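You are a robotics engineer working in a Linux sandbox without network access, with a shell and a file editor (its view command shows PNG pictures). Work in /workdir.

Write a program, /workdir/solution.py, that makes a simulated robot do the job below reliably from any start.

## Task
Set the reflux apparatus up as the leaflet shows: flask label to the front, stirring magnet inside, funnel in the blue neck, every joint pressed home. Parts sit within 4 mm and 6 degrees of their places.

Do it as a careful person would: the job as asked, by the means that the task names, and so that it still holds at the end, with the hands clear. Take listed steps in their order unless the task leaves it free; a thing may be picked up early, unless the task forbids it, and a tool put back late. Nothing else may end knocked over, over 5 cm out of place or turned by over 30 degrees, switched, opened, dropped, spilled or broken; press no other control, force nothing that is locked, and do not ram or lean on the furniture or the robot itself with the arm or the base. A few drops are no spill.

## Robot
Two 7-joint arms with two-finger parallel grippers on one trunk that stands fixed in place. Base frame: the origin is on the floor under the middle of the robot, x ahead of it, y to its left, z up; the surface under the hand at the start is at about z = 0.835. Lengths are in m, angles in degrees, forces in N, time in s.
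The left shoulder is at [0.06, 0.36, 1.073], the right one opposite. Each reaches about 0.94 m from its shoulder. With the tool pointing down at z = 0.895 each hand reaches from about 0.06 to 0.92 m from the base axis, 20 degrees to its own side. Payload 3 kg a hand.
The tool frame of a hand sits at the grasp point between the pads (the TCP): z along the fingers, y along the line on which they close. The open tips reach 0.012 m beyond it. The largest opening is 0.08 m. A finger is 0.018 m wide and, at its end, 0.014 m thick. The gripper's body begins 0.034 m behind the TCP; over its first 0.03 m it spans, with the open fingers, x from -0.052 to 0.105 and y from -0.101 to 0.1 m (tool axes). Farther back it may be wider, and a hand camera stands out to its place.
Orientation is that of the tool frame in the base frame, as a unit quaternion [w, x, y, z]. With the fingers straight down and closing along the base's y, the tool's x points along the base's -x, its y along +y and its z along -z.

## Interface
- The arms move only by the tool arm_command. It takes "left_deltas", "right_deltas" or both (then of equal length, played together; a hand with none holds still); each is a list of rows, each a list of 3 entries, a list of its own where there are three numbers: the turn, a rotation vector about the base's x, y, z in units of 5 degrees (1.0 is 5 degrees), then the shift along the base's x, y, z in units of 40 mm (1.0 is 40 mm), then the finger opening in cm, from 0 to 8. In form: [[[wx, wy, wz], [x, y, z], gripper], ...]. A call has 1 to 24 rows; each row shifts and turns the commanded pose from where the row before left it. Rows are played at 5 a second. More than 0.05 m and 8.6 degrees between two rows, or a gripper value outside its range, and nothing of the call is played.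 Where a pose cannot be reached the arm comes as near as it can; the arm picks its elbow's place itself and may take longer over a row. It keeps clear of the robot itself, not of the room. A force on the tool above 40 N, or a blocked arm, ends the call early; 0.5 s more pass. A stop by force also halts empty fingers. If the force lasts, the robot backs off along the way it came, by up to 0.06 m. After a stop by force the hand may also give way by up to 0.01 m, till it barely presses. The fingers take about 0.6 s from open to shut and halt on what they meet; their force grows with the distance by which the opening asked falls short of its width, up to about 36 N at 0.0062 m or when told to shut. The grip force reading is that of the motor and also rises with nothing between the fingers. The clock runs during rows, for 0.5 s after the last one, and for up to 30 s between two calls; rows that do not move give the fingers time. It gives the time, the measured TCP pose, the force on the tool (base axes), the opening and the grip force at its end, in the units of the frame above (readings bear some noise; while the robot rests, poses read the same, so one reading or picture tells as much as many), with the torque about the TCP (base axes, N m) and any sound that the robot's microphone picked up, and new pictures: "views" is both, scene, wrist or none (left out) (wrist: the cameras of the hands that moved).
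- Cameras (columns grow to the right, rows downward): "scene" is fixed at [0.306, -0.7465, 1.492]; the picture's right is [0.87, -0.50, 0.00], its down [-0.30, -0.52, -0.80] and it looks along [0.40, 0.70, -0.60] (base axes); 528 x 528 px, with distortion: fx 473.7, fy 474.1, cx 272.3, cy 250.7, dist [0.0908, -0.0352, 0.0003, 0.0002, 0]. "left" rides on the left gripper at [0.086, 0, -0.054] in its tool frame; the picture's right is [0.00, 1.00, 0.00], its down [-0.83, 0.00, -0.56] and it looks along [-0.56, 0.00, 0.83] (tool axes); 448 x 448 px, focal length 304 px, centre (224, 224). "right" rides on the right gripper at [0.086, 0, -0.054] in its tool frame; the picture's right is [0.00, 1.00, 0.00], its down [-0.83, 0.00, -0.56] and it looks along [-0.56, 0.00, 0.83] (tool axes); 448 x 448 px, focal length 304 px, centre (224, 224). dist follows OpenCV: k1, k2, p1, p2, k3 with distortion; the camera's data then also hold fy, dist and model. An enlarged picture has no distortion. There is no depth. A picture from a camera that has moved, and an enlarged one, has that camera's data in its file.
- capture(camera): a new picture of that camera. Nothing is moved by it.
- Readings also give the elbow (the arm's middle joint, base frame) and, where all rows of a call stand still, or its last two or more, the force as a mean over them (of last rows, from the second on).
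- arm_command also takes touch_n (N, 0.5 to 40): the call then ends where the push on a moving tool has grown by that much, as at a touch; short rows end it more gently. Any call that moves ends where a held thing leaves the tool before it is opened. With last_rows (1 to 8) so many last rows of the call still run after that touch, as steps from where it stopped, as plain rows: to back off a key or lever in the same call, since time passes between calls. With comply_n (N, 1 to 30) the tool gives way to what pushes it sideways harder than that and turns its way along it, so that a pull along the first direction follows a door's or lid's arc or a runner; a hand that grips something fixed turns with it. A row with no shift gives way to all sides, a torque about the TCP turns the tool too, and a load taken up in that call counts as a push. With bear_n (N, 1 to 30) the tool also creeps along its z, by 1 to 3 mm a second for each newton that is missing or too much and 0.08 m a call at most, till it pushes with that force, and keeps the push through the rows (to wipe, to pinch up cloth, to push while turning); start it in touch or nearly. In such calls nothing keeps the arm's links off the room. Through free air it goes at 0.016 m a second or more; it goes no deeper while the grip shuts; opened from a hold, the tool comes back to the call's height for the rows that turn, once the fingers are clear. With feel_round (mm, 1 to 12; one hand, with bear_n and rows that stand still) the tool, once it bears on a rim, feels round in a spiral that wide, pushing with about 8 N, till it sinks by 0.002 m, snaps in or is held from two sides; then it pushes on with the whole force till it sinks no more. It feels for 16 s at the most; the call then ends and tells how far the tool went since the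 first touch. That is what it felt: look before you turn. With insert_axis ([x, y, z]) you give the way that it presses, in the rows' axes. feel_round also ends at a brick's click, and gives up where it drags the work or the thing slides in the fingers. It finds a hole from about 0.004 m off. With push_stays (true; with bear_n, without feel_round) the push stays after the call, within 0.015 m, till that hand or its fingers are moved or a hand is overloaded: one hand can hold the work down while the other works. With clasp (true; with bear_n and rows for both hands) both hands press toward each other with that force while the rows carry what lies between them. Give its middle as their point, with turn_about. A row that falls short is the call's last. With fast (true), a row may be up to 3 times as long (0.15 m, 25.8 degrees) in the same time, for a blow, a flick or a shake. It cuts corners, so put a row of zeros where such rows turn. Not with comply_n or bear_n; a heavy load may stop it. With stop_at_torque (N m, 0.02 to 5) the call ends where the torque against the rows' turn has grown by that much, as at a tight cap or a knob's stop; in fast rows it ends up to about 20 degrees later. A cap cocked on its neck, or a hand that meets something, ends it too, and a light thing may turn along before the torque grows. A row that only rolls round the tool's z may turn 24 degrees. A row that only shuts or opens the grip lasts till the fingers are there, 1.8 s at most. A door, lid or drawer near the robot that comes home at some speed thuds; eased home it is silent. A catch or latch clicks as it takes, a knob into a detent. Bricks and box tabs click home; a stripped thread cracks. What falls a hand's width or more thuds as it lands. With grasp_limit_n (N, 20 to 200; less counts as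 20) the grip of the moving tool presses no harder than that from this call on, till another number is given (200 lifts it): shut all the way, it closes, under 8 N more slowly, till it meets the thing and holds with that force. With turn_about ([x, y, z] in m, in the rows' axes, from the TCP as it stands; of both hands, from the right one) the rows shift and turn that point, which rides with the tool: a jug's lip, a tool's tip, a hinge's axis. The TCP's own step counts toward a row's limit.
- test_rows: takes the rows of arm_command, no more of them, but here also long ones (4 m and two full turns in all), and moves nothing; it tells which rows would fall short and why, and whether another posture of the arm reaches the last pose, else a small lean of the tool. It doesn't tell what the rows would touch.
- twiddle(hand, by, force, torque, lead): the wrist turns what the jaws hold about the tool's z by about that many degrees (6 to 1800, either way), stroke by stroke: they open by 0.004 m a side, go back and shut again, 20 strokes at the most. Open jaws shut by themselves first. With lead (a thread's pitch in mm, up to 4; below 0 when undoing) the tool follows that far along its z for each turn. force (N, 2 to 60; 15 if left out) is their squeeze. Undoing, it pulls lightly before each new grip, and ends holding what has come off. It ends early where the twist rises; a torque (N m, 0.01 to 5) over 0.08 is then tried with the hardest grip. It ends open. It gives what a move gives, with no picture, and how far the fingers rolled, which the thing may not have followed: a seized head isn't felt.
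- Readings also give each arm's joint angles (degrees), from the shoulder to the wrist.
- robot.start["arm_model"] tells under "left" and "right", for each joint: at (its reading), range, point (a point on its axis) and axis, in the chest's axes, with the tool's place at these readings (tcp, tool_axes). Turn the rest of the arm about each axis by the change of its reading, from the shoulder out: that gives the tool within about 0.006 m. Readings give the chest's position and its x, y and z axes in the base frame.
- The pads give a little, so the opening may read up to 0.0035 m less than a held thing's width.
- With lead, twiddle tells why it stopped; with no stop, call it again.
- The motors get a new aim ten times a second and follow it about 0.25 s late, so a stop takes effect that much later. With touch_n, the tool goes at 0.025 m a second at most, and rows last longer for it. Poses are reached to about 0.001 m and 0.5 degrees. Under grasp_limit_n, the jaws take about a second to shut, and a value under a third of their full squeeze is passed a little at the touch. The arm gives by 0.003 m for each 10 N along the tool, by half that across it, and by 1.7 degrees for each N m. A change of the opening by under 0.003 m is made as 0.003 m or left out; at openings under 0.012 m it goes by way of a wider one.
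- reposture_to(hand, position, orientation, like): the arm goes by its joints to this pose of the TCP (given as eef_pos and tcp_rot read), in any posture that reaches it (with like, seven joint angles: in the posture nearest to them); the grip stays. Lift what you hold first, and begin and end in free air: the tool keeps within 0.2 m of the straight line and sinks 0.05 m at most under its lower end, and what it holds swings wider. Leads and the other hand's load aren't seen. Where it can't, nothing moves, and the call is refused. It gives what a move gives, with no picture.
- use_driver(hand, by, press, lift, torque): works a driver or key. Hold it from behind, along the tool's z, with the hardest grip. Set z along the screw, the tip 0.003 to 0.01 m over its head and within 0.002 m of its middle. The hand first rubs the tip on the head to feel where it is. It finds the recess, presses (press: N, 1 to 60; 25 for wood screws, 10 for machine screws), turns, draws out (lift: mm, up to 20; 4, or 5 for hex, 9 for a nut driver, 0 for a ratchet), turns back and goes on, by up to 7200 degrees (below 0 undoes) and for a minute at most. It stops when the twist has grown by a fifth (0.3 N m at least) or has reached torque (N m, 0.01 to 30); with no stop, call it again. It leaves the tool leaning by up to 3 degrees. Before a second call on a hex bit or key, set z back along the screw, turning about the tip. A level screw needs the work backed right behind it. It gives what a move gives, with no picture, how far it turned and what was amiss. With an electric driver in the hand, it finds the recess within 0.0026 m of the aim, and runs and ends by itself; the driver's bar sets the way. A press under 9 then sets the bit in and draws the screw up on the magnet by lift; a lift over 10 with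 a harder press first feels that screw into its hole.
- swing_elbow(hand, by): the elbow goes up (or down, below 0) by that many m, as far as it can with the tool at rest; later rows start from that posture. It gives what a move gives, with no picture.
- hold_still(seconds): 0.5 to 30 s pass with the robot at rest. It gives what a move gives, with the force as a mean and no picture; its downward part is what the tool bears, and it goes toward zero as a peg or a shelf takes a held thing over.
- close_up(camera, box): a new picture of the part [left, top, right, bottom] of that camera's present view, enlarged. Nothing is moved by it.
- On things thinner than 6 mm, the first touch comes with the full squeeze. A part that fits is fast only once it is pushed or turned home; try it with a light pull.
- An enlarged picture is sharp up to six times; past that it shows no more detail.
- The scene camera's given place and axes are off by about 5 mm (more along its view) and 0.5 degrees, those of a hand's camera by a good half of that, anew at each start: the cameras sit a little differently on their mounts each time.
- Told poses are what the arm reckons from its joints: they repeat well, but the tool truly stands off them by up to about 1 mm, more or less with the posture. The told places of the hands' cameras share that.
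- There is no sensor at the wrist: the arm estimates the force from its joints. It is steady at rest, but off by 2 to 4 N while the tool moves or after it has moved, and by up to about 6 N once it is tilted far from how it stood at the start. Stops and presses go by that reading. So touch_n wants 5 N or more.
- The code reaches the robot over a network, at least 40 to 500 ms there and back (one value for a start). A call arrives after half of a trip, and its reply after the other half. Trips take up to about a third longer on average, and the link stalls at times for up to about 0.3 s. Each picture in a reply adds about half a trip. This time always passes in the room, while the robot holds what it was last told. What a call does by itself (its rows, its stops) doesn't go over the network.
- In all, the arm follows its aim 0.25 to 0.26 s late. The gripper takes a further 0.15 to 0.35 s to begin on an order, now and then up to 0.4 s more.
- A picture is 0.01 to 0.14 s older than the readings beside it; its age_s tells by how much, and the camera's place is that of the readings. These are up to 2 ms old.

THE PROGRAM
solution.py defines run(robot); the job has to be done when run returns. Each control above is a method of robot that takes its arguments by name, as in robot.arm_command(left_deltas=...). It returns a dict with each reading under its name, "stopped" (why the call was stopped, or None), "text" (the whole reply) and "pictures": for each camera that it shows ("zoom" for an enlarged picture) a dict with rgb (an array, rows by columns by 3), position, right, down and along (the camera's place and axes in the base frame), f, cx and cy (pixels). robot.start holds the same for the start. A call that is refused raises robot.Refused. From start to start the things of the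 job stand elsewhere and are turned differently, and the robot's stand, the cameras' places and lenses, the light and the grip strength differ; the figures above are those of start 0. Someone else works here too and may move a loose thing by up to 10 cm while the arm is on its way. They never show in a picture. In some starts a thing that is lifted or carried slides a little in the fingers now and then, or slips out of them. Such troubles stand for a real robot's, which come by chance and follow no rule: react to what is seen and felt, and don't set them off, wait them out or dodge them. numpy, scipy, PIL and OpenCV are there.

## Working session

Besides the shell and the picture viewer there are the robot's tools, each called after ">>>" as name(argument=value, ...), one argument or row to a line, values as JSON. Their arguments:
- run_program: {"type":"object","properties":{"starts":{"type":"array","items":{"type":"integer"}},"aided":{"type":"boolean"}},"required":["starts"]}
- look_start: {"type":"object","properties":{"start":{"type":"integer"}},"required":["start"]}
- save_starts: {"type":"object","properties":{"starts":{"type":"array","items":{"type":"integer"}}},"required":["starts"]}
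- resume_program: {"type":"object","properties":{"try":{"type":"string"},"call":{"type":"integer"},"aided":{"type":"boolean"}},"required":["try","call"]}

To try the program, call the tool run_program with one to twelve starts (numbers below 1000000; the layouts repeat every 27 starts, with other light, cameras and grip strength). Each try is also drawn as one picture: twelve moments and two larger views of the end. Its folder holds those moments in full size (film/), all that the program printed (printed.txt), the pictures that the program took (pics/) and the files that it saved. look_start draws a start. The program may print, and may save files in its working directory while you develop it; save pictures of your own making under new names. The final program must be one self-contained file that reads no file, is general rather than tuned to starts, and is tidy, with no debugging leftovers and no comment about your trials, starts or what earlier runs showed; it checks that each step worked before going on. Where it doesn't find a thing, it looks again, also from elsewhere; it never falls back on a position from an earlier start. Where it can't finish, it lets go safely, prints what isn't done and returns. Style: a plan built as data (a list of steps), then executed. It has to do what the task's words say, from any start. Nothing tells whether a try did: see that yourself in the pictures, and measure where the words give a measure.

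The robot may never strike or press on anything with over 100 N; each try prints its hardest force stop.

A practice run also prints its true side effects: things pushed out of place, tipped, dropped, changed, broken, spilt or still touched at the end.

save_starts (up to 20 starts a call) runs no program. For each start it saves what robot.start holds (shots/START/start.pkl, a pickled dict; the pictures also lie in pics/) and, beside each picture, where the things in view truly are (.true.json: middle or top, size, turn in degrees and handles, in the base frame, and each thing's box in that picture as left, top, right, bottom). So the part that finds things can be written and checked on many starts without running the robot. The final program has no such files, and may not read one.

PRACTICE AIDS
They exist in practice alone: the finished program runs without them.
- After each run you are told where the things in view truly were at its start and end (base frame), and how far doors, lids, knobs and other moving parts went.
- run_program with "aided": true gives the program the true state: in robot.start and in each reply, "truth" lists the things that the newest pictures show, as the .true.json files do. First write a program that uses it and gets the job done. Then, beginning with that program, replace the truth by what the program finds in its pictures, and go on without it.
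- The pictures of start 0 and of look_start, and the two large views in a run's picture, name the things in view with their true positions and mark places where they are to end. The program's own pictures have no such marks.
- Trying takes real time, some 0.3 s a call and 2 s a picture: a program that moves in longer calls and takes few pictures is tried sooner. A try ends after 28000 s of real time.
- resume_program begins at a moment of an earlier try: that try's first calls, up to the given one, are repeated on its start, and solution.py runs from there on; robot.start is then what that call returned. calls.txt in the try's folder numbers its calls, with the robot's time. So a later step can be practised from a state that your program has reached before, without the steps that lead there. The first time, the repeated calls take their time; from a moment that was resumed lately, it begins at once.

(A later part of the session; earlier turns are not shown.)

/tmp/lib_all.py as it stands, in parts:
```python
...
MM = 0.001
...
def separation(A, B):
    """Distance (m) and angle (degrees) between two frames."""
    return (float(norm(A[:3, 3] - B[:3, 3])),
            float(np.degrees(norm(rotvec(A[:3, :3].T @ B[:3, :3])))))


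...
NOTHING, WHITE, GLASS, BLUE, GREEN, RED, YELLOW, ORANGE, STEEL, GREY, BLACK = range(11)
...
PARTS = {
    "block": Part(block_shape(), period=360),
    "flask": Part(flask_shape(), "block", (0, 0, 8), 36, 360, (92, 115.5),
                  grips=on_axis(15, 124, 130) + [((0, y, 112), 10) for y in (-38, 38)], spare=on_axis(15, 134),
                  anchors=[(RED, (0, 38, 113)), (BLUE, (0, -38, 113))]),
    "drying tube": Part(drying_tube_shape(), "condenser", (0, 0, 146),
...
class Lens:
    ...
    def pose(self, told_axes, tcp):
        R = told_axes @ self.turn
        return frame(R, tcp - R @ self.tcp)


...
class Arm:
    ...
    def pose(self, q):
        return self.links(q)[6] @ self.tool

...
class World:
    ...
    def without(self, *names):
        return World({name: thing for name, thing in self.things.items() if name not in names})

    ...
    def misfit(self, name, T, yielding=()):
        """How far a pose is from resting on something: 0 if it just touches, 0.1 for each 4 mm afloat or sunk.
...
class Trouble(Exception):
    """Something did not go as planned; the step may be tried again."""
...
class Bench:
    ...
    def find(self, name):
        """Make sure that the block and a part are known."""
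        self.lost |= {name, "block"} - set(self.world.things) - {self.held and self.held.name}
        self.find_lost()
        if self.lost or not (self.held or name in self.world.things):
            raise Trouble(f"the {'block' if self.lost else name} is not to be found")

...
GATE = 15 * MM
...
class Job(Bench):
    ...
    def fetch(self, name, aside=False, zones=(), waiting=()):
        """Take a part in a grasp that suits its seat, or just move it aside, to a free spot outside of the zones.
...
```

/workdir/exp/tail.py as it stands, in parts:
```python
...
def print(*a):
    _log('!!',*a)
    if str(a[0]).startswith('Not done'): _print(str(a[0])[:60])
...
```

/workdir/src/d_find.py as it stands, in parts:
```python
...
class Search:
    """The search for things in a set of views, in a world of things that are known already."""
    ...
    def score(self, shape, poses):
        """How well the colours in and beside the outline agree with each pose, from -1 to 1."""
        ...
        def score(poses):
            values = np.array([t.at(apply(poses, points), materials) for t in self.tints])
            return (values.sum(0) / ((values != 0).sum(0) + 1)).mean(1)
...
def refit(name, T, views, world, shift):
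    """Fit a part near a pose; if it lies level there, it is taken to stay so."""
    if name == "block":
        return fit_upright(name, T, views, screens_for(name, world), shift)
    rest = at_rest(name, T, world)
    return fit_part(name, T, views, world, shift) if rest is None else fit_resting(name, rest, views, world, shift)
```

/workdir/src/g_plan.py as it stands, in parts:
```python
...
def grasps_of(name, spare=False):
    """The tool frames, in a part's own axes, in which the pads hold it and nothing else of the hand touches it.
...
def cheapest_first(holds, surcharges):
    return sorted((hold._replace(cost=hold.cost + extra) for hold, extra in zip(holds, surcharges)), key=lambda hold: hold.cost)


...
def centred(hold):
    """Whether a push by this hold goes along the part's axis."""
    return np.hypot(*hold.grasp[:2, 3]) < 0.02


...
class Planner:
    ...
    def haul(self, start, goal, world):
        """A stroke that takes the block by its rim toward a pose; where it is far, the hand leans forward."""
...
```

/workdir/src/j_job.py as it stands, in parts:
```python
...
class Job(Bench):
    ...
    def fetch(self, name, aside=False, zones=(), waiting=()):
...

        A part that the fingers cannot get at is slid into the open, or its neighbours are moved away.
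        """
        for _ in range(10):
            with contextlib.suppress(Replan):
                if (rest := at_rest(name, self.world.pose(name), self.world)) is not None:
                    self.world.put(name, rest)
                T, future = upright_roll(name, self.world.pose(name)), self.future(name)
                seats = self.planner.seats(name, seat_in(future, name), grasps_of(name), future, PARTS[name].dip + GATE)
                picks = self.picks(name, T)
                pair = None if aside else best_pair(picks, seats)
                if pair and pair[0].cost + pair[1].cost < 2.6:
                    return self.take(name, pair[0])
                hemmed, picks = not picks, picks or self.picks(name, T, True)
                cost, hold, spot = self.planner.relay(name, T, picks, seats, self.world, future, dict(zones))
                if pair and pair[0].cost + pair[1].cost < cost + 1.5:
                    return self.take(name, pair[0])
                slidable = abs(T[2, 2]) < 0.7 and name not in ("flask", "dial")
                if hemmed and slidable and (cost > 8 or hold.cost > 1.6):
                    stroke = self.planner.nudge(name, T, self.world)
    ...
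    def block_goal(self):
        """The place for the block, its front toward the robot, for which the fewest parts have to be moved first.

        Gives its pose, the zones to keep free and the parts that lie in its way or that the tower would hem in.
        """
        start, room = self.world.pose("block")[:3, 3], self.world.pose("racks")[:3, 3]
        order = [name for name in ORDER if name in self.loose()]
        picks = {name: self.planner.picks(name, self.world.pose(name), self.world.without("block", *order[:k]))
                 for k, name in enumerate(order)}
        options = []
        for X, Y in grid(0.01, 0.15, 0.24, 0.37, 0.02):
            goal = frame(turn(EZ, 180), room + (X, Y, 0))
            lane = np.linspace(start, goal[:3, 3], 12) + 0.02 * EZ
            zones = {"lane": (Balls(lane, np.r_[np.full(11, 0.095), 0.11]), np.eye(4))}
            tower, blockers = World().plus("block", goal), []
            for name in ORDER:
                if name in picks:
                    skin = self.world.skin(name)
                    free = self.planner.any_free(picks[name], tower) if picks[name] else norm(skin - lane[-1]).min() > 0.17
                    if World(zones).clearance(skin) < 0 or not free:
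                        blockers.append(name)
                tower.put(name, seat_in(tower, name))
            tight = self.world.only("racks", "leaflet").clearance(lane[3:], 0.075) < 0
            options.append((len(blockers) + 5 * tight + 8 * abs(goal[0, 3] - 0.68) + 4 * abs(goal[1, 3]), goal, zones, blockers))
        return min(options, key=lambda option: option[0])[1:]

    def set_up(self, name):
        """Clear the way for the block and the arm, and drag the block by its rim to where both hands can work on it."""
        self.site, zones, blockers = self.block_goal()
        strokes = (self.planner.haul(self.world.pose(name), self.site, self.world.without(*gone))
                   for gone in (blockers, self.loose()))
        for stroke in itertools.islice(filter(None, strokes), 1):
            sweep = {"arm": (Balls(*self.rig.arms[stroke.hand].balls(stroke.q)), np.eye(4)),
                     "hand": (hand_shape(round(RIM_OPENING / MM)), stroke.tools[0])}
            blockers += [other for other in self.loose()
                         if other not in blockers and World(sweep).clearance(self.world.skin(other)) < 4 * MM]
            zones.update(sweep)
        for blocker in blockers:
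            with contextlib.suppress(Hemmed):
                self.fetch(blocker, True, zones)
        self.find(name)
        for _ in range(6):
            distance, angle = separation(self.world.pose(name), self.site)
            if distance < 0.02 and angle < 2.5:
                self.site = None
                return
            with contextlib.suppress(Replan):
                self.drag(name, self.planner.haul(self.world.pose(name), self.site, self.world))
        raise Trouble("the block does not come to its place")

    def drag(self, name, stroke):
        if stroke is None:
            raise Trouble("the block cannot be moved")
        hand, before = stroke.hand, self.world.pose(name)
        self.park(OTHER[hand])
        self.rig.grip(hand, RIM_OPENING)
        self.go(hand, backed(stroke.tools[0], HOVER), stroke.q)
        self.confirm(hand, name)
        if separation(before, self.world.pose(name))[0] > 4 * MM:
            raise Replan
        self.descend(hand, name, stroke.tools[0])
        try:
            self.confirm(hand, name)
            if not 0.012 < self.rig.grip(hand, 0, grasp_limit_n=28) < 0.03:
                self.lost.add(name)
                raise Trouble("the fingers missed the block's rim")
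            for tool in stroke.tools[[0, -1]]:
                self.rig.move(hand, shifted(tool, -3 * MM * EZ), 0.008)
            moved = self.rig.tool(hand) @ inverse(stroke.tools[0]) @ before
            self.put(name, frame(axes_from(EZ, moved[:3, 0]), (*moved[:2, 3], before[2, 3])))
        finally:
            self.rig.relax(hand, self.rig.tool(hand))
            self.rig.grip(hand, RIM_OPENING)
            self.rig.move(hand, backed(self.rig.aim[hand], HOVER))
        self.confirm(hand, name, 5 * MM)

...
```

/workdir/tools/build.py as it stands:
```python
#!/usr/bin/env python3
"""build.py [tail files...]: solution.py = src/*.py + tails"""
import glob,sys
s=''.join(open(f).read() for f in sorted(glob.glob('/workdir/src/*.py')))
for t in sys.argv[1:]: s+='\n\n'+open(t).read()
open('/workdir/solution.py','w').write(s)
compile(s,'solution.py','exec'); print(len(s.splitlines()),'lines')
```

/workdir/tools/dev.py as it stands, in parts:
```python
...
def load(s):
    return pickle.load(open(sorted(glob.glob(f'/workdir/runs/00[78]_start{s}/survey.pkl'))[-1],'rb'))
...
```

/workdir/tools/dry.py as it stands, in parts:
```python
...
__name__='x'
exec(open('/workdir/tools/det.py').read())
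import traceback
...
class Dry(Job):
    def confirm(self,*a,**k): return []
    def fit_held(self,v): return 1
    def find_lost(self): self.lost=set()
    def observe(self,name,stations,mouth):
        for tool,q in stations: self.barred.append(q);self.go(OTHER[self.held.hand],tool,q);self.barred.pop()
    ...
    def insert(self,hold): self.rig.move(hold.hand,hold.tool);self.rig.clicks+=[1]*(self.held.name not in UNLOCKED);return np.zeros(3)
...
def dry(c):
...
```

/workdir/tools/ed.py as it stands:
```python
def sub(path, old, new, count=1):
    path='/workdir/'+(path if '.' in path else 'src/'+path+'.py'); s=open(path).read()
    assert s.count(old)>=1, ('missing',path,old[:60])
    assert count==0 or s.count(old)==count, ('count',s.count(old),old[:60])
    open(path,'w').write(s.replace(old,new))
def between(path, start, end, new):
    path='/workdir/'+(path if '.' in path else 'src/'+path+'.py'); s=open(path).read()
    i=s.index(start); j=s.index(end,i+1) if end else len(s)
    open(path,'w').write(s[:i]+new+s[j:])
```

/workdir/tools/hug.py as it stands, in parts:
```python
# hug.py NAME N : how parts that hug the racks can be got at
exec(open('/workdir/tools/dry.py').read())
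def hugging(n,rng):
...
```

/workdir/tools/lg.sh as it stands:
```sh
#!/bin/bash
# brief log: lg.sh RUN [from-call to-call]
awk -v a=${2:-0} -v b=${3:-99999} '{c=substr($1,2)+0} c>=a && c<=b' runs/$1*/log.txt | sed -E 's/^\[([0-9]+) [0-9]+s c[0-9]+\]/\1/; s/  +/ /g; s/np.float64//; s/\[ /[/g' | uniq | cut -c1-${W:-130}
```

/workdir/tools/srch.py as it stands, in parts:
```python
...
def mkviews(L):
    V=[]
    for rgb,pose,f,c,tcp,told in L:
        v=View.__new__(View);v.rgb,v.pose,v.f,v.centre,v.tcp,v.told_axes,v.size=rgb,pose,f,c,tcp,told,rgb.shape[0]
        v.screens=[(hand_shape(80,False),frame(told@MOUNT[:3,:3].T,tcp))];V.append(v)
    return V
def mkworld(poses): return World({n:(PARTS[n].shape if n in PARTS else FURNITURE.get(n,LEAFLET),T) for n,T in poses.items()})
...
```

```bash
cd /workdir && cat > /tmp/e4.py <<'EOF'
import sys; sys.path.insert(0,'/workdir/tools')
from ed import *
sub('j_job','''        picks = {name: self.planner.picks(name, self.world.pose(name), self.world.without("block", *order[:k]))
                 for k, name in enumerate(order)}
        options = []
''','''        picks, options = {}, []
        for k, name in enumerate(order):
            ways = functools.partial(self.planner.picks, name, self.world.pose(name), self.world.without("block", *order[:k]))
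            picks[name] = ways() or ways(grasps_of(name, True))
''')
between('j_job','''        for blocker in blockers:
            with contextlib.suppress(Hemmed):''','''        raise Trouble("the block does not come''','''        left = [blocker for blocker in blockers if not self.move_aside(blocker, zones)]
        self.find(name)
        for _ in range(6):
            distance, angle = separation(self.world.pose(name), self.site)
            if distance < 0.02 and angle < 2.5:
                self.site = None
                for blocker in left:
                    self.move_aside(blocker, {})
                return
            with contextlib.suppress(Replan):
                self.drag(name, self.planner.haul(self.world.pose(name), self.site, self.world))
''')
sub('j_job','''    def drag(self, name, stroke):
''','''    def move_aside(self, name, zones):
        """Move a part to a free spot outside of the zones. Gives whether the fingers could get at it."""
        try:
            self.fetch(name, True, zones)
        except Hemmed:
            return False
        return True

    def drag(self, name, stroke):
        """Take the block by its rim, move it along a stroke and see where it has come to."""
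''')
sub('j_job','''PARTS[name].dip + GATE)
                picks = self.picks(name, T)
''','''PARTS[name].dip + GATE)
                seats = cheapest_first(seats, [5 * (name == "flask" and not centred(hold)) for hold in seats])
                picks = self.picks(name, T)
''')
sub('tools/dry.py','''    def fit_held(self,v): return 1
''','''    def fit_held(self,v): return 1
    def locate(self,name,*a): return self.world.pose(name)
''')
EOF
python3 /tmp/e4.py; python3 tools/build.py exp/tail.py; sed -n 346,400p src/g_plan.py; for c in 047_start82/ck_55.pkl 047_start81/sub_323.pkl; do OMP_NUM_THREADS=1 python3 -W ignore tools/dry.py -f $c & done; wait
```

```text
3219 lines
        free = others.clearance(np.c_[places, np.full(len(places), TABLE + 0.012)][:, None], cap=0.05) > 0.025
        places, reach = places[free & (reach < 0.87)], reach[free & (reach < 0.87)]
        origins = np.c_[-(turns @ (part.shape.middle * EZ))[:, :2], heights]
        poses = frame(turns, np.c_[places, np.zeros(len(places))][:, None] + origins).reshape(-1, 4, 4)
        points = apply(poses, skin[::1 + len(skin) // 120])
        gap = others.clearance(points, cap=0.06)
        inside = edge_gap(world, points).min(1)
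        middles = apply(poses, part.shape.middle)
        cost = (ramp(gap, 0.06, 0.012) + ramp(inside, 0.06, 0.02) + 1.5 * ramp(reach, 0.68, 0.87).repeat(len(turns))
                + 0.1 * self.rng.random(len(poses)))
        uses, picked = collections.Counter(), []
        for k in np.argsort(cost):
            if gap[k] > 0.012 and inside[k] > 0.02 and uses[k % len(turns)] < 6 and all(
                    norm(middles[k] - middles[j]) > 0.06 for j in picked if (j - k) % len(turns) == 0):
                uses[k % len(turns)] += 1
                picked.append(k)
        return [(poses[k], cost[k]) for k in picked]

    def relay(self, name, T, picks, seats, world, future, zones):
        """A hold and a spot to put the part down at, from where it can best go on to one of the seats in the future."""
        def alike(holds):
            return chosen(grasps_of(name, holds[0].key[0]), {hold.key for hold in holds})
        best, found = (np.inf, None, None), 0
        hands = {hold.hand for hold in picks}
        for pose, cost in self.spots(name, T, world.joined(zones), hands) if picks else ():
            if cost > best[0] or found >= 5:
                break
            first = best_pair(picks, self.holds(name, shifted(pose, 1.5 * MM * EZ), alike(picks), world, 0.05, hands))
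            if first:
                second = seats and best_pair(self.picks(name, pose, future, alike(seats)), seats)
                found += bool(second)
                cost += sum(hold.cost for hold in (*first, *(second or ())))
                if not second:
                    cost += 8 + min([12, *(hold.cost for hold in self.picks(name, pose, future))])
                best = min(best, (cost, first[0], pose), key=lambda option: option[0])
        return best

    def viewpoints(self, hand, points, world, screens, distances, elevations):
        """Tool poses from which the hand's camera sees the points: costs, bearings, poses and postures."""
        target, cameras, bearings, costs = np.mean(points, 0), [], [], []
        for bearing, elevation in itertools.product(range(0, 360, 15), elevations):
            R = turn(EZ, bearing) @ turn(EY, elevation) @ axes_from(EX, -EY)
            eye = target - distances[0] * R[:, 2]
            unseen = np.mean(first_hits(screens, eye, unit(points - eye)) < norm(points - eye) - 4 * MM)
            behind = target + R[:, 2] * (target[2] - TABLE) / -R[2, 2]
            glare = elevation < 10 or not on_counter(world, behind) or np.min(first_hits(
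                [world.things[name] for name in ("leaflet", "balance", "racks")], target, R[None, :, 2])) < 9
            if unseen < 0.5:
                for distance, roll in itertools.product(distances, (0, 45, -45, 90, -90, 135, -135, 180)):
                    cameras.append(frame(R @ turn(EZ, roll), target - distance * R[:, 2]))
                    bearings.append(bearing)
                    costs.append(4 * unseen + 0.5 * glare + 2 * (distance - distances[0]))
        tools = np.reshape(cameras, (-1, 4, 4)) @ inverse(MOUNT)
        gap = world.joined(TRUNK).hand_gap(tools, 0.08)
        k = np.flatnonzero(gap > 0.018)
047_start81/sub_323.pkl OK 102s | take flas l39/0.9 put take flas l0/0.1 >l0/0.0 | dial l2/0.7>l90/0.0 | magn r0/1.0>r0/0.1 | adap l45/0.5>l45/0.2 | slee r0/0.3>r0/0.1 | ther l16/0.0>l15/0.0 | | funn l60/0.1>l60/0.0 | stop r13/0.5>r60/0.2 | take cond l16/0.9 put take cond r7/0.5 >r90/0.0 | take dryi r8/0.7S put take dryi l0/0.2 >l90/0.0 | bung l0/0.4>l90/0.2 | |
047_start82/ck_55.pkl OK 197s | take adap r15/0.3 put take funn l60/0.2 put nudge stop 2.0 10mm45d take stop r15/0.6 put dragr0 86mm77d | flas r35/0.4>r60/0.0 | take dial l27/0.9S put take dial l2/0.3 >l90/0.0 | magn r0/1.0>r0/0.0 | adap r0/0.5>r90/0.2 | slee r0/0.3>r0/0.1 | ther l14/0.0>l15/0.0 | | funn l30/0.2>l60/0.0 | stop l30/0.3>l60/0.2 | nudge cond 2.0 10mm0d take cond r45/1.3 >r45/0.0 | dryi r30/0.4>r60/0.0 | bung r2/0.2>r75/0.2 | |
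```

```bash
cd /workdir && (for c in r1 r2 r3; do OMP_NUM_THREADS=1 python3 -W ignore tools/dry.py -f $c; done > /tmp/dry1.txt 2>&1 &) ; (for c in r4 r5 r6; do OMP_NUM_THREADS=1 python3 -W ignore tools/dry.py -f $c; done > /tmp/dry2.txt 2>&1 &); ls runs/047_start80 | head -5; ls runs/047_start80/film | tail -5; ls runs/047_start80/pics | tail -4; python3 - <<'EOF'
import cv2,glob,numpy as np,re
rows=[]
for s in range(78,90):
    f=sorted(glob.glob('/workdir/runs/047_start%d/ov/*host_flask*'%s))[-1:] 
    if s==82: continue
    im=cv2.imread(f[0]);rows.append(cv2.resize(im[:,:im.shape[0]],(300,300)))
rows.append(np.zeros_like(rows[0]))
cv2.imwrite('/tmp/m.png',np.vstack([np.hstack(rows[i:i+4]) for i in (0,4,8)]))
EOF
```

```text
calls.txt
ck_0.pkl
ck_1003.pkl
ck_1038.pkl
ck_1043.pkl
07_879s.png
08_1082s.png
09_1264s.png
10_1563s.png
11_1766s.png
972_zoom.json
972_zoom.png
974_zoom.json
974_zoom.png
```

View /workdir/runs/047_start80/film.png

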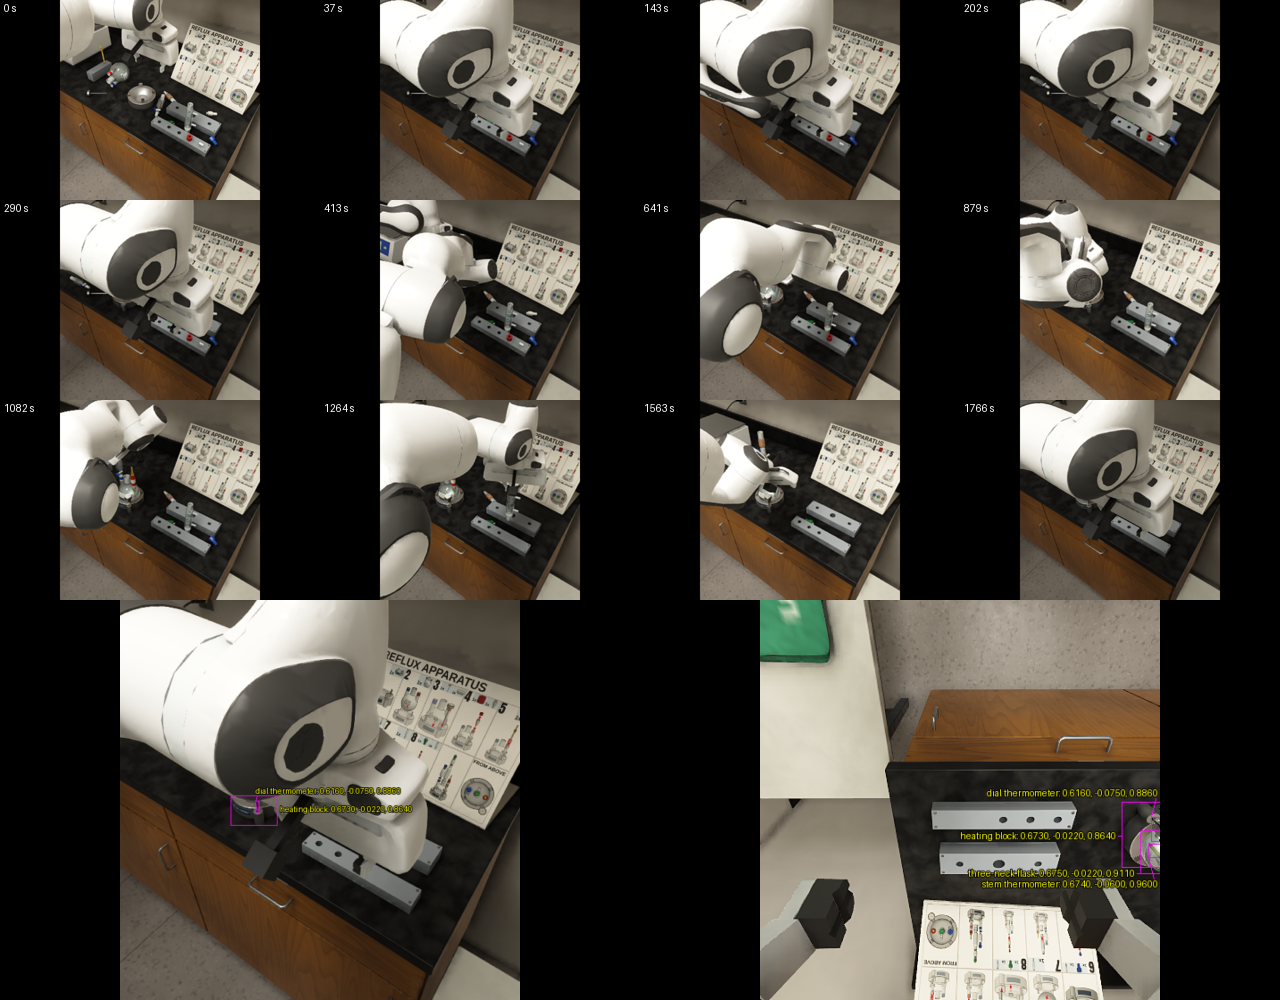

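```bash
cd /workdir && W=130 tools/lg.sh 047_start79 0 400 | grep -vE " gw |refit|host" | grep -E "flask|STEP|goal|!!|drag" | head -30; W=130 tools/lg.sh 047_start87 440 580 | grep -vE " gw |refit|host" | head -24; grep "search sleeve" runs/047_start87/log.txt | cut -c1-120
```

```text
0 STEP find the parts
39 search flask 14 q0.64 m0.35 [655.4 -0.2 884.5] [0.03 1. -0.04] 178 
57 rolled flask q0.09>0.19 18.0d
57 search flask 3 q0.19 m0.01 [536.4 -137.9 886.2] [-0.03 1. -0.04] -179 
71 search flask 6 q0.06 m0.00 [512. -145. 886.4] [0.01 1. -0.04] 179 
187 search flask 14 q0.61 m0.29 [655.5 -0.4 884.7] [0.03 1. -0.04] 178 
200 search flask 3 q0.00 m0.00 [0. 0. 67.7] [0. 0. 1.] 0 
214 search flask 6 q0.15 m0.01 [524.1 -129.7 885.9] [-0.02 0.99 -0.11] -178 
214 STEP set the heating block up
214 goal [715. -79.7 835.3] []
214 drag right 3.65 193.0mm 92.5d
231 STEP flask into the block, label to the front
305 search flask 14 q0.63 m0.18 [649.3 26.2 884.3] [0.14 0.99 -0.04] 172 
305 !! Trouble the flask is not to be found
378 search flask 14 q0.64 m0.38 [649.4 26.3 884.8] [0.14 0.99 -0.03] 172 
396 search flask 3 q0.66 m0.41 [649.8 26.6 885. ] [0.13 0.99 -0.03] 172 
396 take flask right tilt43 cost0.36 key(False, 69, (60.0)) open50
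441 inserted tip-seat [0.2 -0.1 0.7] 0.2d
447 HEARD snap
448 pressed [1] locked 2 set() tip-seat [-0.1 0.5 -0.4] 0.2d
451 STEP sleeve onto the adaptor
451 take sleeve right tilt0 cost0.26 key(False, 46, 0) open40
488 sleeve reversed 2
488 held sleeve q0.52 tip [-0.8 1.6 19.6] 178.8d w20.0 
488 !! Replan the plan no longer fits
488 put_down sleeve False
516 search sleeve 3 q0.75 m0.61 [623.1 -501.5 872.1] [0.01 0.01 1. ] -17 
516 !! Replan the plan no longer fits
516 take sleeve right tilt0 cost0.26 key(False, 46, 0) open40
546 held sleeve q0.60 tip [0.5 -0.6 -0. ] 2.4d w19.8 
547 lined right tilt2 cost0.20 keyNone open38
550 sunk tip-seat [0.2 0.2 9.4] 0.2d w19.8
551 inserted tip-seat [0.2 0.2 1.3] 0.2d
558 HEARD snap
559 pressed [1] locked 3 set() tip-seat [0. 0.1 -0.4] 0.5d
562 STEP stem thermometer through the sleeve
562 take thermometer left tilt14 cost0.03 key(False, 3, 0) open26
[39 57s c90]   search sleeve 14 q0.77 m0.65 [ 623.  -502.5  871.2] [ 0. -0.  1.] -5 
[516 942s c361]   search sleeve 3 q0.75 m0.61 [ 623.1 -501.5  872.1] [0.01 0.01 1.  ] -17 
```

```bash
cd /workdir && sed -n 176,313p src/d_find.py; cat tools/srch.py | cut -c1-250; python3 - <<'EOF'
import pickle,cv2,numpy as np
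d=pickle.load(open('/workdir/runs/047_start79/search_71.pkl','rb'))
ims=[cv2.resize(v[0],(330,330))[...,::-1] for v in d['views']]
cv2.imwrite('/tmp/m.png',np.vstack([np.hstack(ims[:3]),np.hstack(ims[3:])]))
EOF
```

```text
class Search:
    """The search for things in a set of views, in a world of things that are known already."""

    def __init__(self, views, world):
        self.views, self.world = views, world
        self.tints = [Tints(view, world.things) for view in views]
        self.rng = np.random.default_rng(1)
        for name in world.things:
            if name in PARTS:
                self.explain(name)

    def explain(self, name):
        shape, T = self.world.things[name]
        own = {*shape.cones[:, 9], *(box[2] for box in shape.boxes), *([BLUE] if name == "block" else [])}
        for tints in self.tints:
            tints.explain(shape, T, own)

    def near(self, point, border=-30):
        """The views that have this point in them, the nearest first."""
        return sorted((t for t in self.tints if t.view.sees(np.array([point]), border=border, screened=False)[0]),
                      key=lambda t: norm(t.view.eye - point))

    def anchors(self, material, count, region):
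        """The places at which the most views show this material; region is None or a point to keep near."""
        points, heights = [np.zeros((0, 3))], np.arange(4, 180, 4) * MM
        for tints in self.tints:
            inner = cv2.distanceTransform((tints.maps[..., material] > 40).astype(np.uint8), cv2.DIST_L2, 3)
            v, u = np.nonzero((inner > 1.5) & (inner >= cv2.dilate(inner, np.ones((5, 5)))))
            pick = self.rng.permutation(len(u))[:150]
            rays = tints.view.rays(np.c_[u[pick], v[pick]] + 0.5)
            rays = rays[rays[:, 2] < -0.2]
            line = tints.view.eye + rays[:, None] * ((TABLE + heights - tints.view.eye[2]) / rays[:, 2:])[..., None]
            best = self.agreement(line, material).argmax(1) if len(rays) else []
            points.append(line[np.arange(len(rays)), best])
        points = np.vstack(points)
        if region is not None:
            points = points[norm((points - region)[:, :2]) < 0.2]
        score, chosen = self.agreement(points, material), []
        while len(chosen) < count and len(score) and score.max() > 0.25:
            chosen.append(points[score.argmax()])
            score[norm(points - chosen[-1]) < (12 if material in HUES else 20) * MM] = -1
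        return chosen

    def agreement(self, points, material):
        around = np.vstack([np.zeros(3), np.eye(3), -np.eye(3)]) * 3 * MM
        values = np.array([t.at(points[..., None, :] + around[:1 if points.ndim > 2 else 7], material).mean(-1)
                           for t in self.tints])
        return values.sum(0) / ((values != 0).sum(0) + 1.5)

    def score(self, shape, poses):
        """How well the colours in and beside the outline agree with each pose, from -1 to 1."""
        outer, inner, normals, materials = probes(shape)
        outer, inner = apply(poses, outer), apply(poses, inner)
        worth = np.where(np.isin(materials, list(HUES)), 2.0, 1.0)
        sums = np.zeros((2, 2, len(poses)))
        for tints in self.near(inner.mean((0, 1)))[:7]:
            facing = unit(apply(inverse(poses), tints.view.eye) - shape.middle) @ normals.T
            for k, (points, kinds, weight) in enumerate(((inner, materials, ramp(facing, -0.3, 0) * (1.1 - facing) * worth),
                                                         (outer, NOTHING, ramp(abs(facing), 0.4, 0.1)))):
                values = tints.at(points, kinds)
                sums[k] += [dot(weight, x) / weight.sum(1) for x in (values, values != 0)]
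        sunk = np.maximum(TABLE - inner[..., 2].min(1), 0)
        return [0.6, 0.4] @ (sums[:, 0] / (sums[:, 1] + 0.8)) - sunk / (20 * MM)

    def climb(self, part, T, level):
        """Random search round a pose; a level one only slides and turns on what it lies on."""
        shape = part.shape
        for shift in (5 * MM, 3 * MM, 1.5 * MM):
            spins = self.rng.standard_normal((160, 3)) * min(0.35, 1.5 * shift / shape.extent) * (not level, not level, 1)
            moves = self.rng.standard_normal((160, 3)) * shift * ((1, 1, 0.1) if level else 0.7)
            R = Rotation.from_rotvec(spins).as_matrix() @ T[:3, :3]
            if part.period == 360 and shape.extent < 0.095:
                R[::2] = R[::2] @ turn(EZ, self.rng.uniform(0, 360, 80))
            pivot = shape.middle * EZ
            poses = frame(R, apply(T, pivot) + moves - R @ pivot)
            poses[0] = T
            score = self.score(shape, poses)
            T = poses[score.argmax()]
        return T, score.max()

    def best_of(self, shape, poses, place):
        """Of many rough poses at a place, the best one with its score, in a list that may be empty."""
        core, materials = spine(shape)
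        centres = apply(poses, core)
        kept = np.flatnonzero(centres[..., 2].min(1) > TABLE)
        if len(kept) == 0 or not self.near(place):
            return []
        rough = sum(tints.at(centres[kept], materials) for tints in self.near(place)[:8]).sum(1)
        poses = poses[kept[np.argsort(-rough)[:300]]]
        score = self.score(shape, poses)
        return [(poses[score.argmax()], score.max())]

    def shifts(self, name, T):
        """The same for a part that has been moved along the counter from a pose."""
        shape = PARTS[name].shape
        places = grid(-0.13, 0.13, -0.13, 0.13, 0.003 + shape.extent / 30)
        drops = {0, round(TABLE - apply(T, shape.skin(0.005))[:, 2].min(), 2)}
        poses = np.vstack([frame(p=np.c_[places, np.full(len(places), drop)]) @ T for drop in drops])
        return self.best_of(shape, poses, apply(T, shape.middle))

    def guesses(self, name, level, last):
        """Rough poses of a part, level ones or any, with their scores, the best first; last: the pose near which to search."""
        part, room = PARTS[name], self.world.pose("racks")[:3, 3]
        found, region = ([], None) if last is None else (self.shifts(name, last), apply(last, part.shape.middle))
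        turns, feet = orientations(name, level)
        asides = np.c_[grid(-5, 6, -5, 6, 5), np.zeros(9)] * MM if level else np.zeros((1, 3))
        for material, points in part.anchors:
            for anchor in self.anchors(material, 6 if material in HUES else 24, region):
                poses = frame(turns[:, None], anchor - points @ np.swapaxes(turns, 1, 2))
                drops = level * (poses[..., 2, 3] + feet[:, None] - room[2] - ground_height(anchor - room))
                poses = shifted(poses, -drops[..., None] * EZ)[abs(drops) < 0.015]
                found += self.best_of(part.shape, shifted(poses[:, None], asides).reshape(-1, 4, 4), anchor)
        return distinct(part, [self.climb(part, T, level) for T, _ in distinct(part, found, 6 * MM)[:6]], 5 * MM)

    def part(self, name, last=None):
        """The best fit of a part, with its merit. Unless a level pose is sure, all others are tried too."""
        part, best, witnesses = PARTS[name], (Fit(np.eye(4)), 0.0), []
        yielding = () if last is None else set(PARTS) - {"block"}
        for level in (True, False):
            guesses = self.guesses(name, level, last)
            for T in [T for T, score in guesses[:4] if score > guesses[0][1] - 0.2]:
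                views = [t.view for t in self.near(apply(T, part.shape.middle), 10)[:7]]
                for start in variants(name, T):
                    fit = fit_part(name, start, views, self.world, 3 * MM)
                    if (rest := at_rest(name, fit.pose, self.world)) is not None:
                        rested = fit_resting(name, rest, views, self.world, 1.5 * MM)
                        fit = better(rested, [fit], 0.2 if name == "magnet" else 0.04)
                    colours = self.score(part.shape, fit.pose[None])[0]
                    merit = 0.5 * (fit.quality + colours) * ramp(colours, 0, 0.12) - self.world.misfit(name, fit.pose, yielding)
                    if merit > best[1]:
                        best, witnesses = (fit, merit), views
            if best[1] > 0.64:
                break
        if witnesses:
            return best_roll(name, best[0], witnesses, self.world,
                             lambda start: refit(name, start, witnesses, self.world, 1.5 * MM)), best[1]
        return best

# srch.py [-only name] RUN[:call] ... replay a search
__name__='x'
exec(open('/workdir/tools/det.py').read())
import json
def mkviews(L):
    V=[]
    for rgb,pose,f,c,tcp,told in L:
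        v=View.__new__(View);v.rgb,v.pose,v.f,v.centre,v.tcp,v.told_axes,v.size=rgb,pose,f,c,tcp,told,rgb.shape[0]
        v.screens=[(hand_shape(80,False),frame(told@MOUNT[:3,:3].T,tcp))];V.append(v)
    return V
def mkworld(poses): return World({n:(PARTS[n].shape if n in PARTS else FURNITURE.get(n,LEAFLET),T) for n,T in poses.items()})
def sload(c):
    run,_,call=c.partition(':');run=run.replace('s','_start');d=pickle.load(open('/workdir/runs/%s/search_%s.pkl'%(run,call or 39),'rb'))
    s=int(run.split('start')[1])%27;tr=d.get('truth')
    if not tr:
        tr=truths(load(s)) if s<12 else {t['name']:t for f in glob.glob('/workdir/shots/%d/pics/*.true.json'%s) for t in (lambda j:j['things'] if isinstance(j,dict) else j)(json.load(open(f)))}
    return d,mkviews(d['views']),mkworld(d['poses']),tr,run
def terr(n,T,tr):
    t=tr.get(TN[n])
    if not t or 'centre' not in t: return 0,0
    P=PARTS[n];sk=P.shape.middle*EZ if n=='flask' else P.shape.middle
    return np.linalg.norm(apply(T,sk)-t['centre'])*1e3,(abs(angle_between(T[:3,2],EZ)-t['tilt']) if n!='magnet' and 'tilt' in t else 0)
def replay(c):
    d,V,W,tr,run=sload(c);t0=time.time();out=c
    j=Bench.__new__(Bench);j.world,j.tower,j.lost,j.held=W,d['tower'],set(d['names']),None
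    res={};P0,B0=Search.part,Search.block
    def part(S,n,*a):
        t=time.time();r=P0(S,n,*a);res[n]=r,time.time()-t;return r
    def block(S,last):
        t=time.time();r=B0(S,last);res['block']=r,time.time()-t;return r
    Search.part,Search.block=part,block
    j.search(d['names'],V,*d['args']);Search.part,Search.block=P0,B0
    for n,((f,m),t) in res.items():
        e,a=terr(n,f.pose,tr);bad=e>3.5 or a>6
        if bad or n in j.lost or m<.5 or '-v' in sys.argv: out+=' %s%s%s q%.2f m%.2f e%.0f/%.0fd;'%('!!'*int(bad),'?'*(n in j.lost),n[:4],f.quality,m,e,a)
    print(out,'%.0fs'%(time.time()-t0),flush=True)
    if ':' not in c: pickle.dump(dict(k=1,tower=['block'],poses={n:T for n,(s,T) in j.world.things.items()}),open('/workdir/runs/%s/world.pkl'%run,'wb'))
    return j,V,tr
if sys.argv[0].endswith('srch.py'):
    for c in sys.argv[1:]:
        if c[0]!='-': replay(c)
```

View /tmp/m.png

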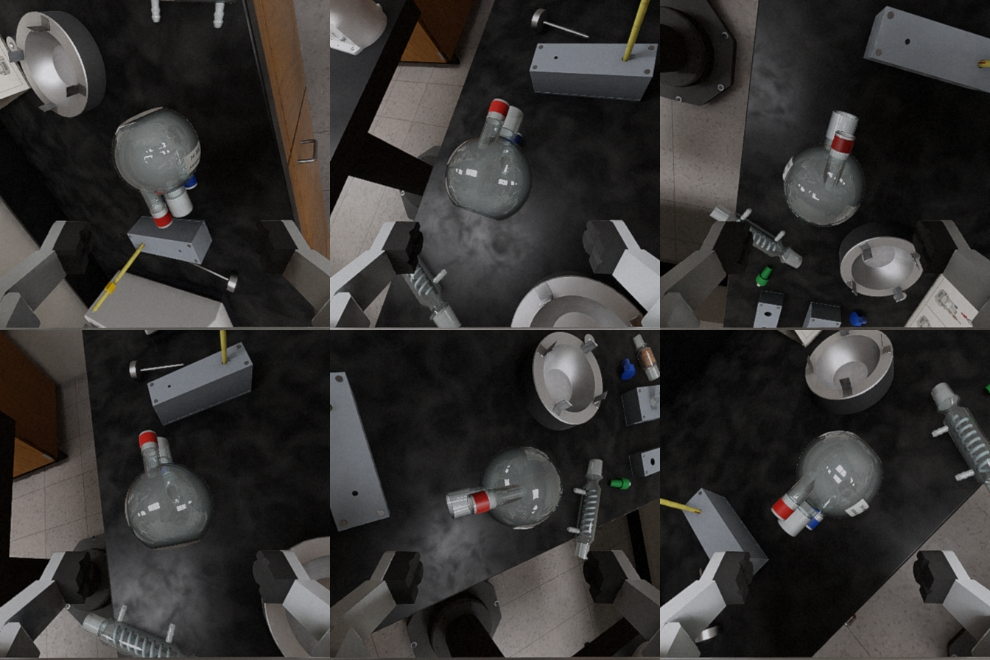

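```bash
cd /workdir && sed -n 10,123p src/d_find.py; cat > /tmp/d2.py <<'EOF'
import sys
sys.argv=['x']
exec(open('/workdir/tools/srch.py').read())
d=pickle.load(open('/workdir/runs/047_start79/search_71.pkl','rb'));V=mkviews(d['views']);W=mkworld(d['poses']);T=W.pose('flask')
S=Search(V,W.without('flask'));sh=PARTS['flask'].shape
print(S.score(sh,T[None]),refit('flask',T,V,W,3*MM).quality,W.without('flask').misfit('flask',T,()))
ims=[cv2.resize(np.uint8(np.clip(128+t.maps[...,GLASS].astype(float),0,255)),(250,250)) for t in S.tints]
ims2=[cv2.resize(np.uint8(np.clip(128+t.maps[...,NOTHING].astype(float),0,255)),(250,250)) for t in S.tints]
cv2.imwrite('/tmp/m.png',np.vstack([np.hstack(ims[:4]),np.hstack(ims2[:4])]))
EOF
OMP_NUM_THREADS=1 python3 -W ignore /tmp/d2.py; grep -h "search flask" runs/04[37]_*/log.txt | awk '{print $6,$7,$8}' | tr '\n' ';'
```

```text
def ramp(values, low, high):
    return np.clip((values - low) / (high - low), 0, 1)


def smooth_level(grey, mask):
    """The smooth brightness of a face, fitted past what lies on it."""
    v, u = np.nonzero(mask)
    x, y = (u - u.mean()) / 100, (v - v.mean()) / 100
    terms = np.stack([x ** i * y ** j for i in range(4) for j in range(4 - i)], 1)
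    values, level = grey[mask], np.full(len(u), np.median(grey[mask]))
    for width in (25, 12, 6):
        weight = 1 / (1 + ((values - level) / width) ** 4)
        normal = (terms.T * weight) @ terms + np.diag([0.0] + [1e-3 * len(u)] * 9)
        level = terms @ np.linalg.solve(normal, terms.T @ (weight * values))
    return level


class Tints:
    """For each pixel of a view, how much it speaks for (100) or against (-100) each material; 0 where it cannot tell."""

    def __init__(self, view, known):
        self.view, n = view, view.size
        rgb = cv2.GaussianBlur(view.rgb.astype(np.float32), (0, 0), 0.7)
        grey = rgb.mean(2)
        plain = (np.ptp(rgb, axis=2) < 0.4 * grey) & (grey > 70) & (rgb.max(2) < 250)
        if plain.sum() > 500:
            rgb /= np.median(rgb[plain] / grey[plain, None], 0)
        red, green, blue = np.moveaxis(np.log(rgb + 12), 2, 0)
        hue, vivid = np.degrees(np.arctan2(green - blue, red - green)), np.hypot(green - blue, red - green)
        self.rays = view.rays(np.stack(np.meshgrid(*[np.arange(1, n, 2.0)] * 2), -1))
        self.depth = np.full(self.rays.shape[:2], 9.0)
        ground = cv2.resize(self.trace_room(known), (n, n), interpolation=cv2.INTER_NEAREST)
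        floor = cv2.morphologyEx(cv2.blur(grey, (3, 3)), cv2.MORPH_OPEN, np.ones((n // 10,) * 2))
        excess = grey - cv2.blur(np.minimum(floor, 75), (15, 15))
        light, white = ramp(excess, 22, 52), ramp(excess, 40, 100)
        tells = (ground > 0) & (cv2.erode(ground, np.ones((5, 5))) == cv2.dilate(ground, np.ones((5, 5))))
        for face in np.unique(ground[tells & (ground > 1)]):
            on = tells & (ground == face)
            level = smooth_level(grey, on)
            white[on] = np.where(level > 240, 0.5, 0.15 + 0.85 * ramp(grey[on] - level, 5, 20))
            light[on] = np.maximum(white[on], 0.25 + 0.25 * ramp(level - grey[on], 8, 20))
        self.maps = np.zeros((n, n, STEEL + 1), np.float32)
        hued = np.zeros((n, n), np.float32)
        for material, (angle, tolerance, least) in HUES.items():
            like = ramp(abs(wrap(hue - angle)), 1.4 * tolerance, tolerance) * ramp(vivid, 0.7 * least, 1.1 * least)
            like *= ramp(rgb.max(2), 45, 60)
            self.maps[..., material] = np.maximum(2 * like - 1, light * 0.5 - 1) * (ground > 0)
            hued = np.maximum(hued, like)
        self.maps[..., WHITE] = ((2 * white - 1) * (1 - hued) - 0.3 * hued) * tells
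        self.maps[..., LIGHT] = ((2 * light - 1) * (1 - hued) - 0.3 * hued) * tells
        self.maps[..., STEEL] = cv2.dilate(self.maps[..., LIGHT], np.ones((3, 3)))
        self.maps[..., NOTHING] = (1 - 2 * np.maximum(light, hued)) * tells
        self.maps = (100 * self.maps).astype(np.int8)
        for shape, T in view.screens:
            self.explain(shape, T)

    def cast(self, shape, T):
        """The distance to a placed shape along the ray of every second pixel."""
        corners = apply(T, list(itertools.product(*np.transpose(shape.bounds))))
        pixels, depth = self.view.project(corners)
        low, high = np.zeros(2, int), np.array(self.depth.shape)
        if depth.min() > 0.02:
            low, high = (np.clip(edge, 0, high).astype(int) for edge in (pixels.min(0) / 2, pixels.max(0) / 2 + 1))
        window, reach = np.s_[low[1]:high[1], low[0]:high[0]], np.full(self.depth.shape, 9.0)
        rays = self.rays[window]
        if rays.size:
            eye = apply(inverse(T), self.view.eye)
            reach[window] = shape.cast(eye, rays.reshape(-1, 3) @ T[:3, :3])[0].reshape(rays.shape[:2])
        return reach

    def trace_room(self, known):
        """Number the ground behind each pixel: 1 for the counter, from 2 on for the racks' faces, else 0."""
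        grounds = np.full(self.depth.shape, not known, np.uint8)
        for name, (shape, T) in known.items():
            if name in PARTS:
                continue
            reach = self.cast(shape, T)
            nearer = reach < self.depth
            self.depth[nearer] = reach[nearer]
            at = apply(inverse(T), self.view.eye + self.rays[nearer] * reach[nearer, None]) / MM
            ground = (name == "counter") * (at[:, 2] > -0.5)
            if name == "racks":
                ground = np.zeros(len(at), int)
                for k, (middle, half, height) in enumerate(RACKS):
                    gap = np.c_[abs(at[:, :2] - middle) - half, at[:, 2] - height]
                    on = (gap < 1).all(1)
                    screw = (gap[:, :2] > -11).all(1) & (gap[:, 2] > -0.5)
                    ground[on] = np.where(screw, 0, 2 + 3 * k + gap.argmax(1))[on]
                for x, y, radius, _ in RACK_HOLES:
                    ground[np.hypot(at[:, 0] - x, at[:, 1] - y) < radius + 1] = 1
            grounds[nearer] = ground
        return grounds

    def explain(self, shape, T, own=()):
        """Take the pixels that a thing covers out of the search, but for hues that are not its own."""
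        reach = self.cast(shape, T)
        self.depth = np.minimum(self.depth, reach)
        covered = cv2.resize((reach < 9).astype(np.uint8), self.maps.shape[:2], interpolation=cv2.INTER_NEAREST)
        covered = cv2.dilate(covered, np.ones((4, 4))) > 0
        self.maps[covered] *= (self.maps[covered] > 0) & [m in HUES and m not in own for m in range(STEEL + 1)]

    def at(self, points, materials):
        """How much the pixels of points speak for their materials, from -1 to 1."""
        view = self.view
        x, y, z = (view.pose[:3, :3].T @ points.reshape(-1, 3).T - (view.eye @ view.pose[:3, :3])[:, None]).astype(np.float32)
        scale = np.float32(view.f) / np.maximum(z, np.float32(0.03))
        u, v = (np.clip(w * scale + np.float32(c), 0, view.size - 1).astype(np.int32) for w, c in zip((x, y), view.centre))
        seen = (z > 0.03) & (np.minimum(u, v) > 0) & (np.maximum(u, v) < view.size - 1)
        seen &= np.sqrt(x * x + y * y + z * z) < self.depth.take((v >> 1) * len(self.depth) + (u >> 1)) + 6 * MM
        cells = ((v * view.size + u) * self.maps.shape[2]).reshape(points.shape[:-1]) + materials
        return self.maps.take(cells) * seen.reshape(cells.shape) * np.float32(0.01)


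@functools.cache
[-0.003] 0.6202026740420693 0
14 q0.73 m0.49;3 q0.68 m0.43;14 q0.77 m0.55;14 q0.77 m0.51;3 q0.73 m0.33;14 q0.73 m0.44;3 q0.70 m0.42;3 q0.75 m0.44;14 q0.64 m0.39;3 q0.62 m0.19;6 q0.62 m0.16;14 q0.63 m0.40;3 q0.59 m0.26;14 q0.72 m0.36;3 q0.69 m0.35;3 q0.65 m0.33;14 q0.70 m0.43;14 q0.71 m0.48;3 q0.59 m0.36;14 q0.71 m0.43;14 q0.66 m0.44;14 q0.72 m0.47;3 q0.70 m0.46;14 q0.73 m0.49;14 q0.76 m0.50;14 q0.64 m0.35;3 q0.19 m0.01;6 q0.06 m0.00;14 q0.61 m0.29;3 q0.00 m0.00;6 q0.15 m0.01;14 q0.63 m0.18;14 q0.64 m0.38;3 q0.66 m0.41;14 q0.76 m0.51;14 q0.73 m0.46;3 q0.32 m0.23;6 q0.61 m0.36;14 q0.76 m0.49;14 q0.76 m0.48;3 q0.74 m0.35;14 q0.76 m0.49;14 q0.81 m0.54;14 q0.75 m0.51;3 q0.73 m0.26;14 q0.76 m0.50;3 q0.67 m0.31;14 q0.73 m0.48;3 q0.71 m0.38;14 q0.80 m0.54;14 q0.79 m0.52;
```

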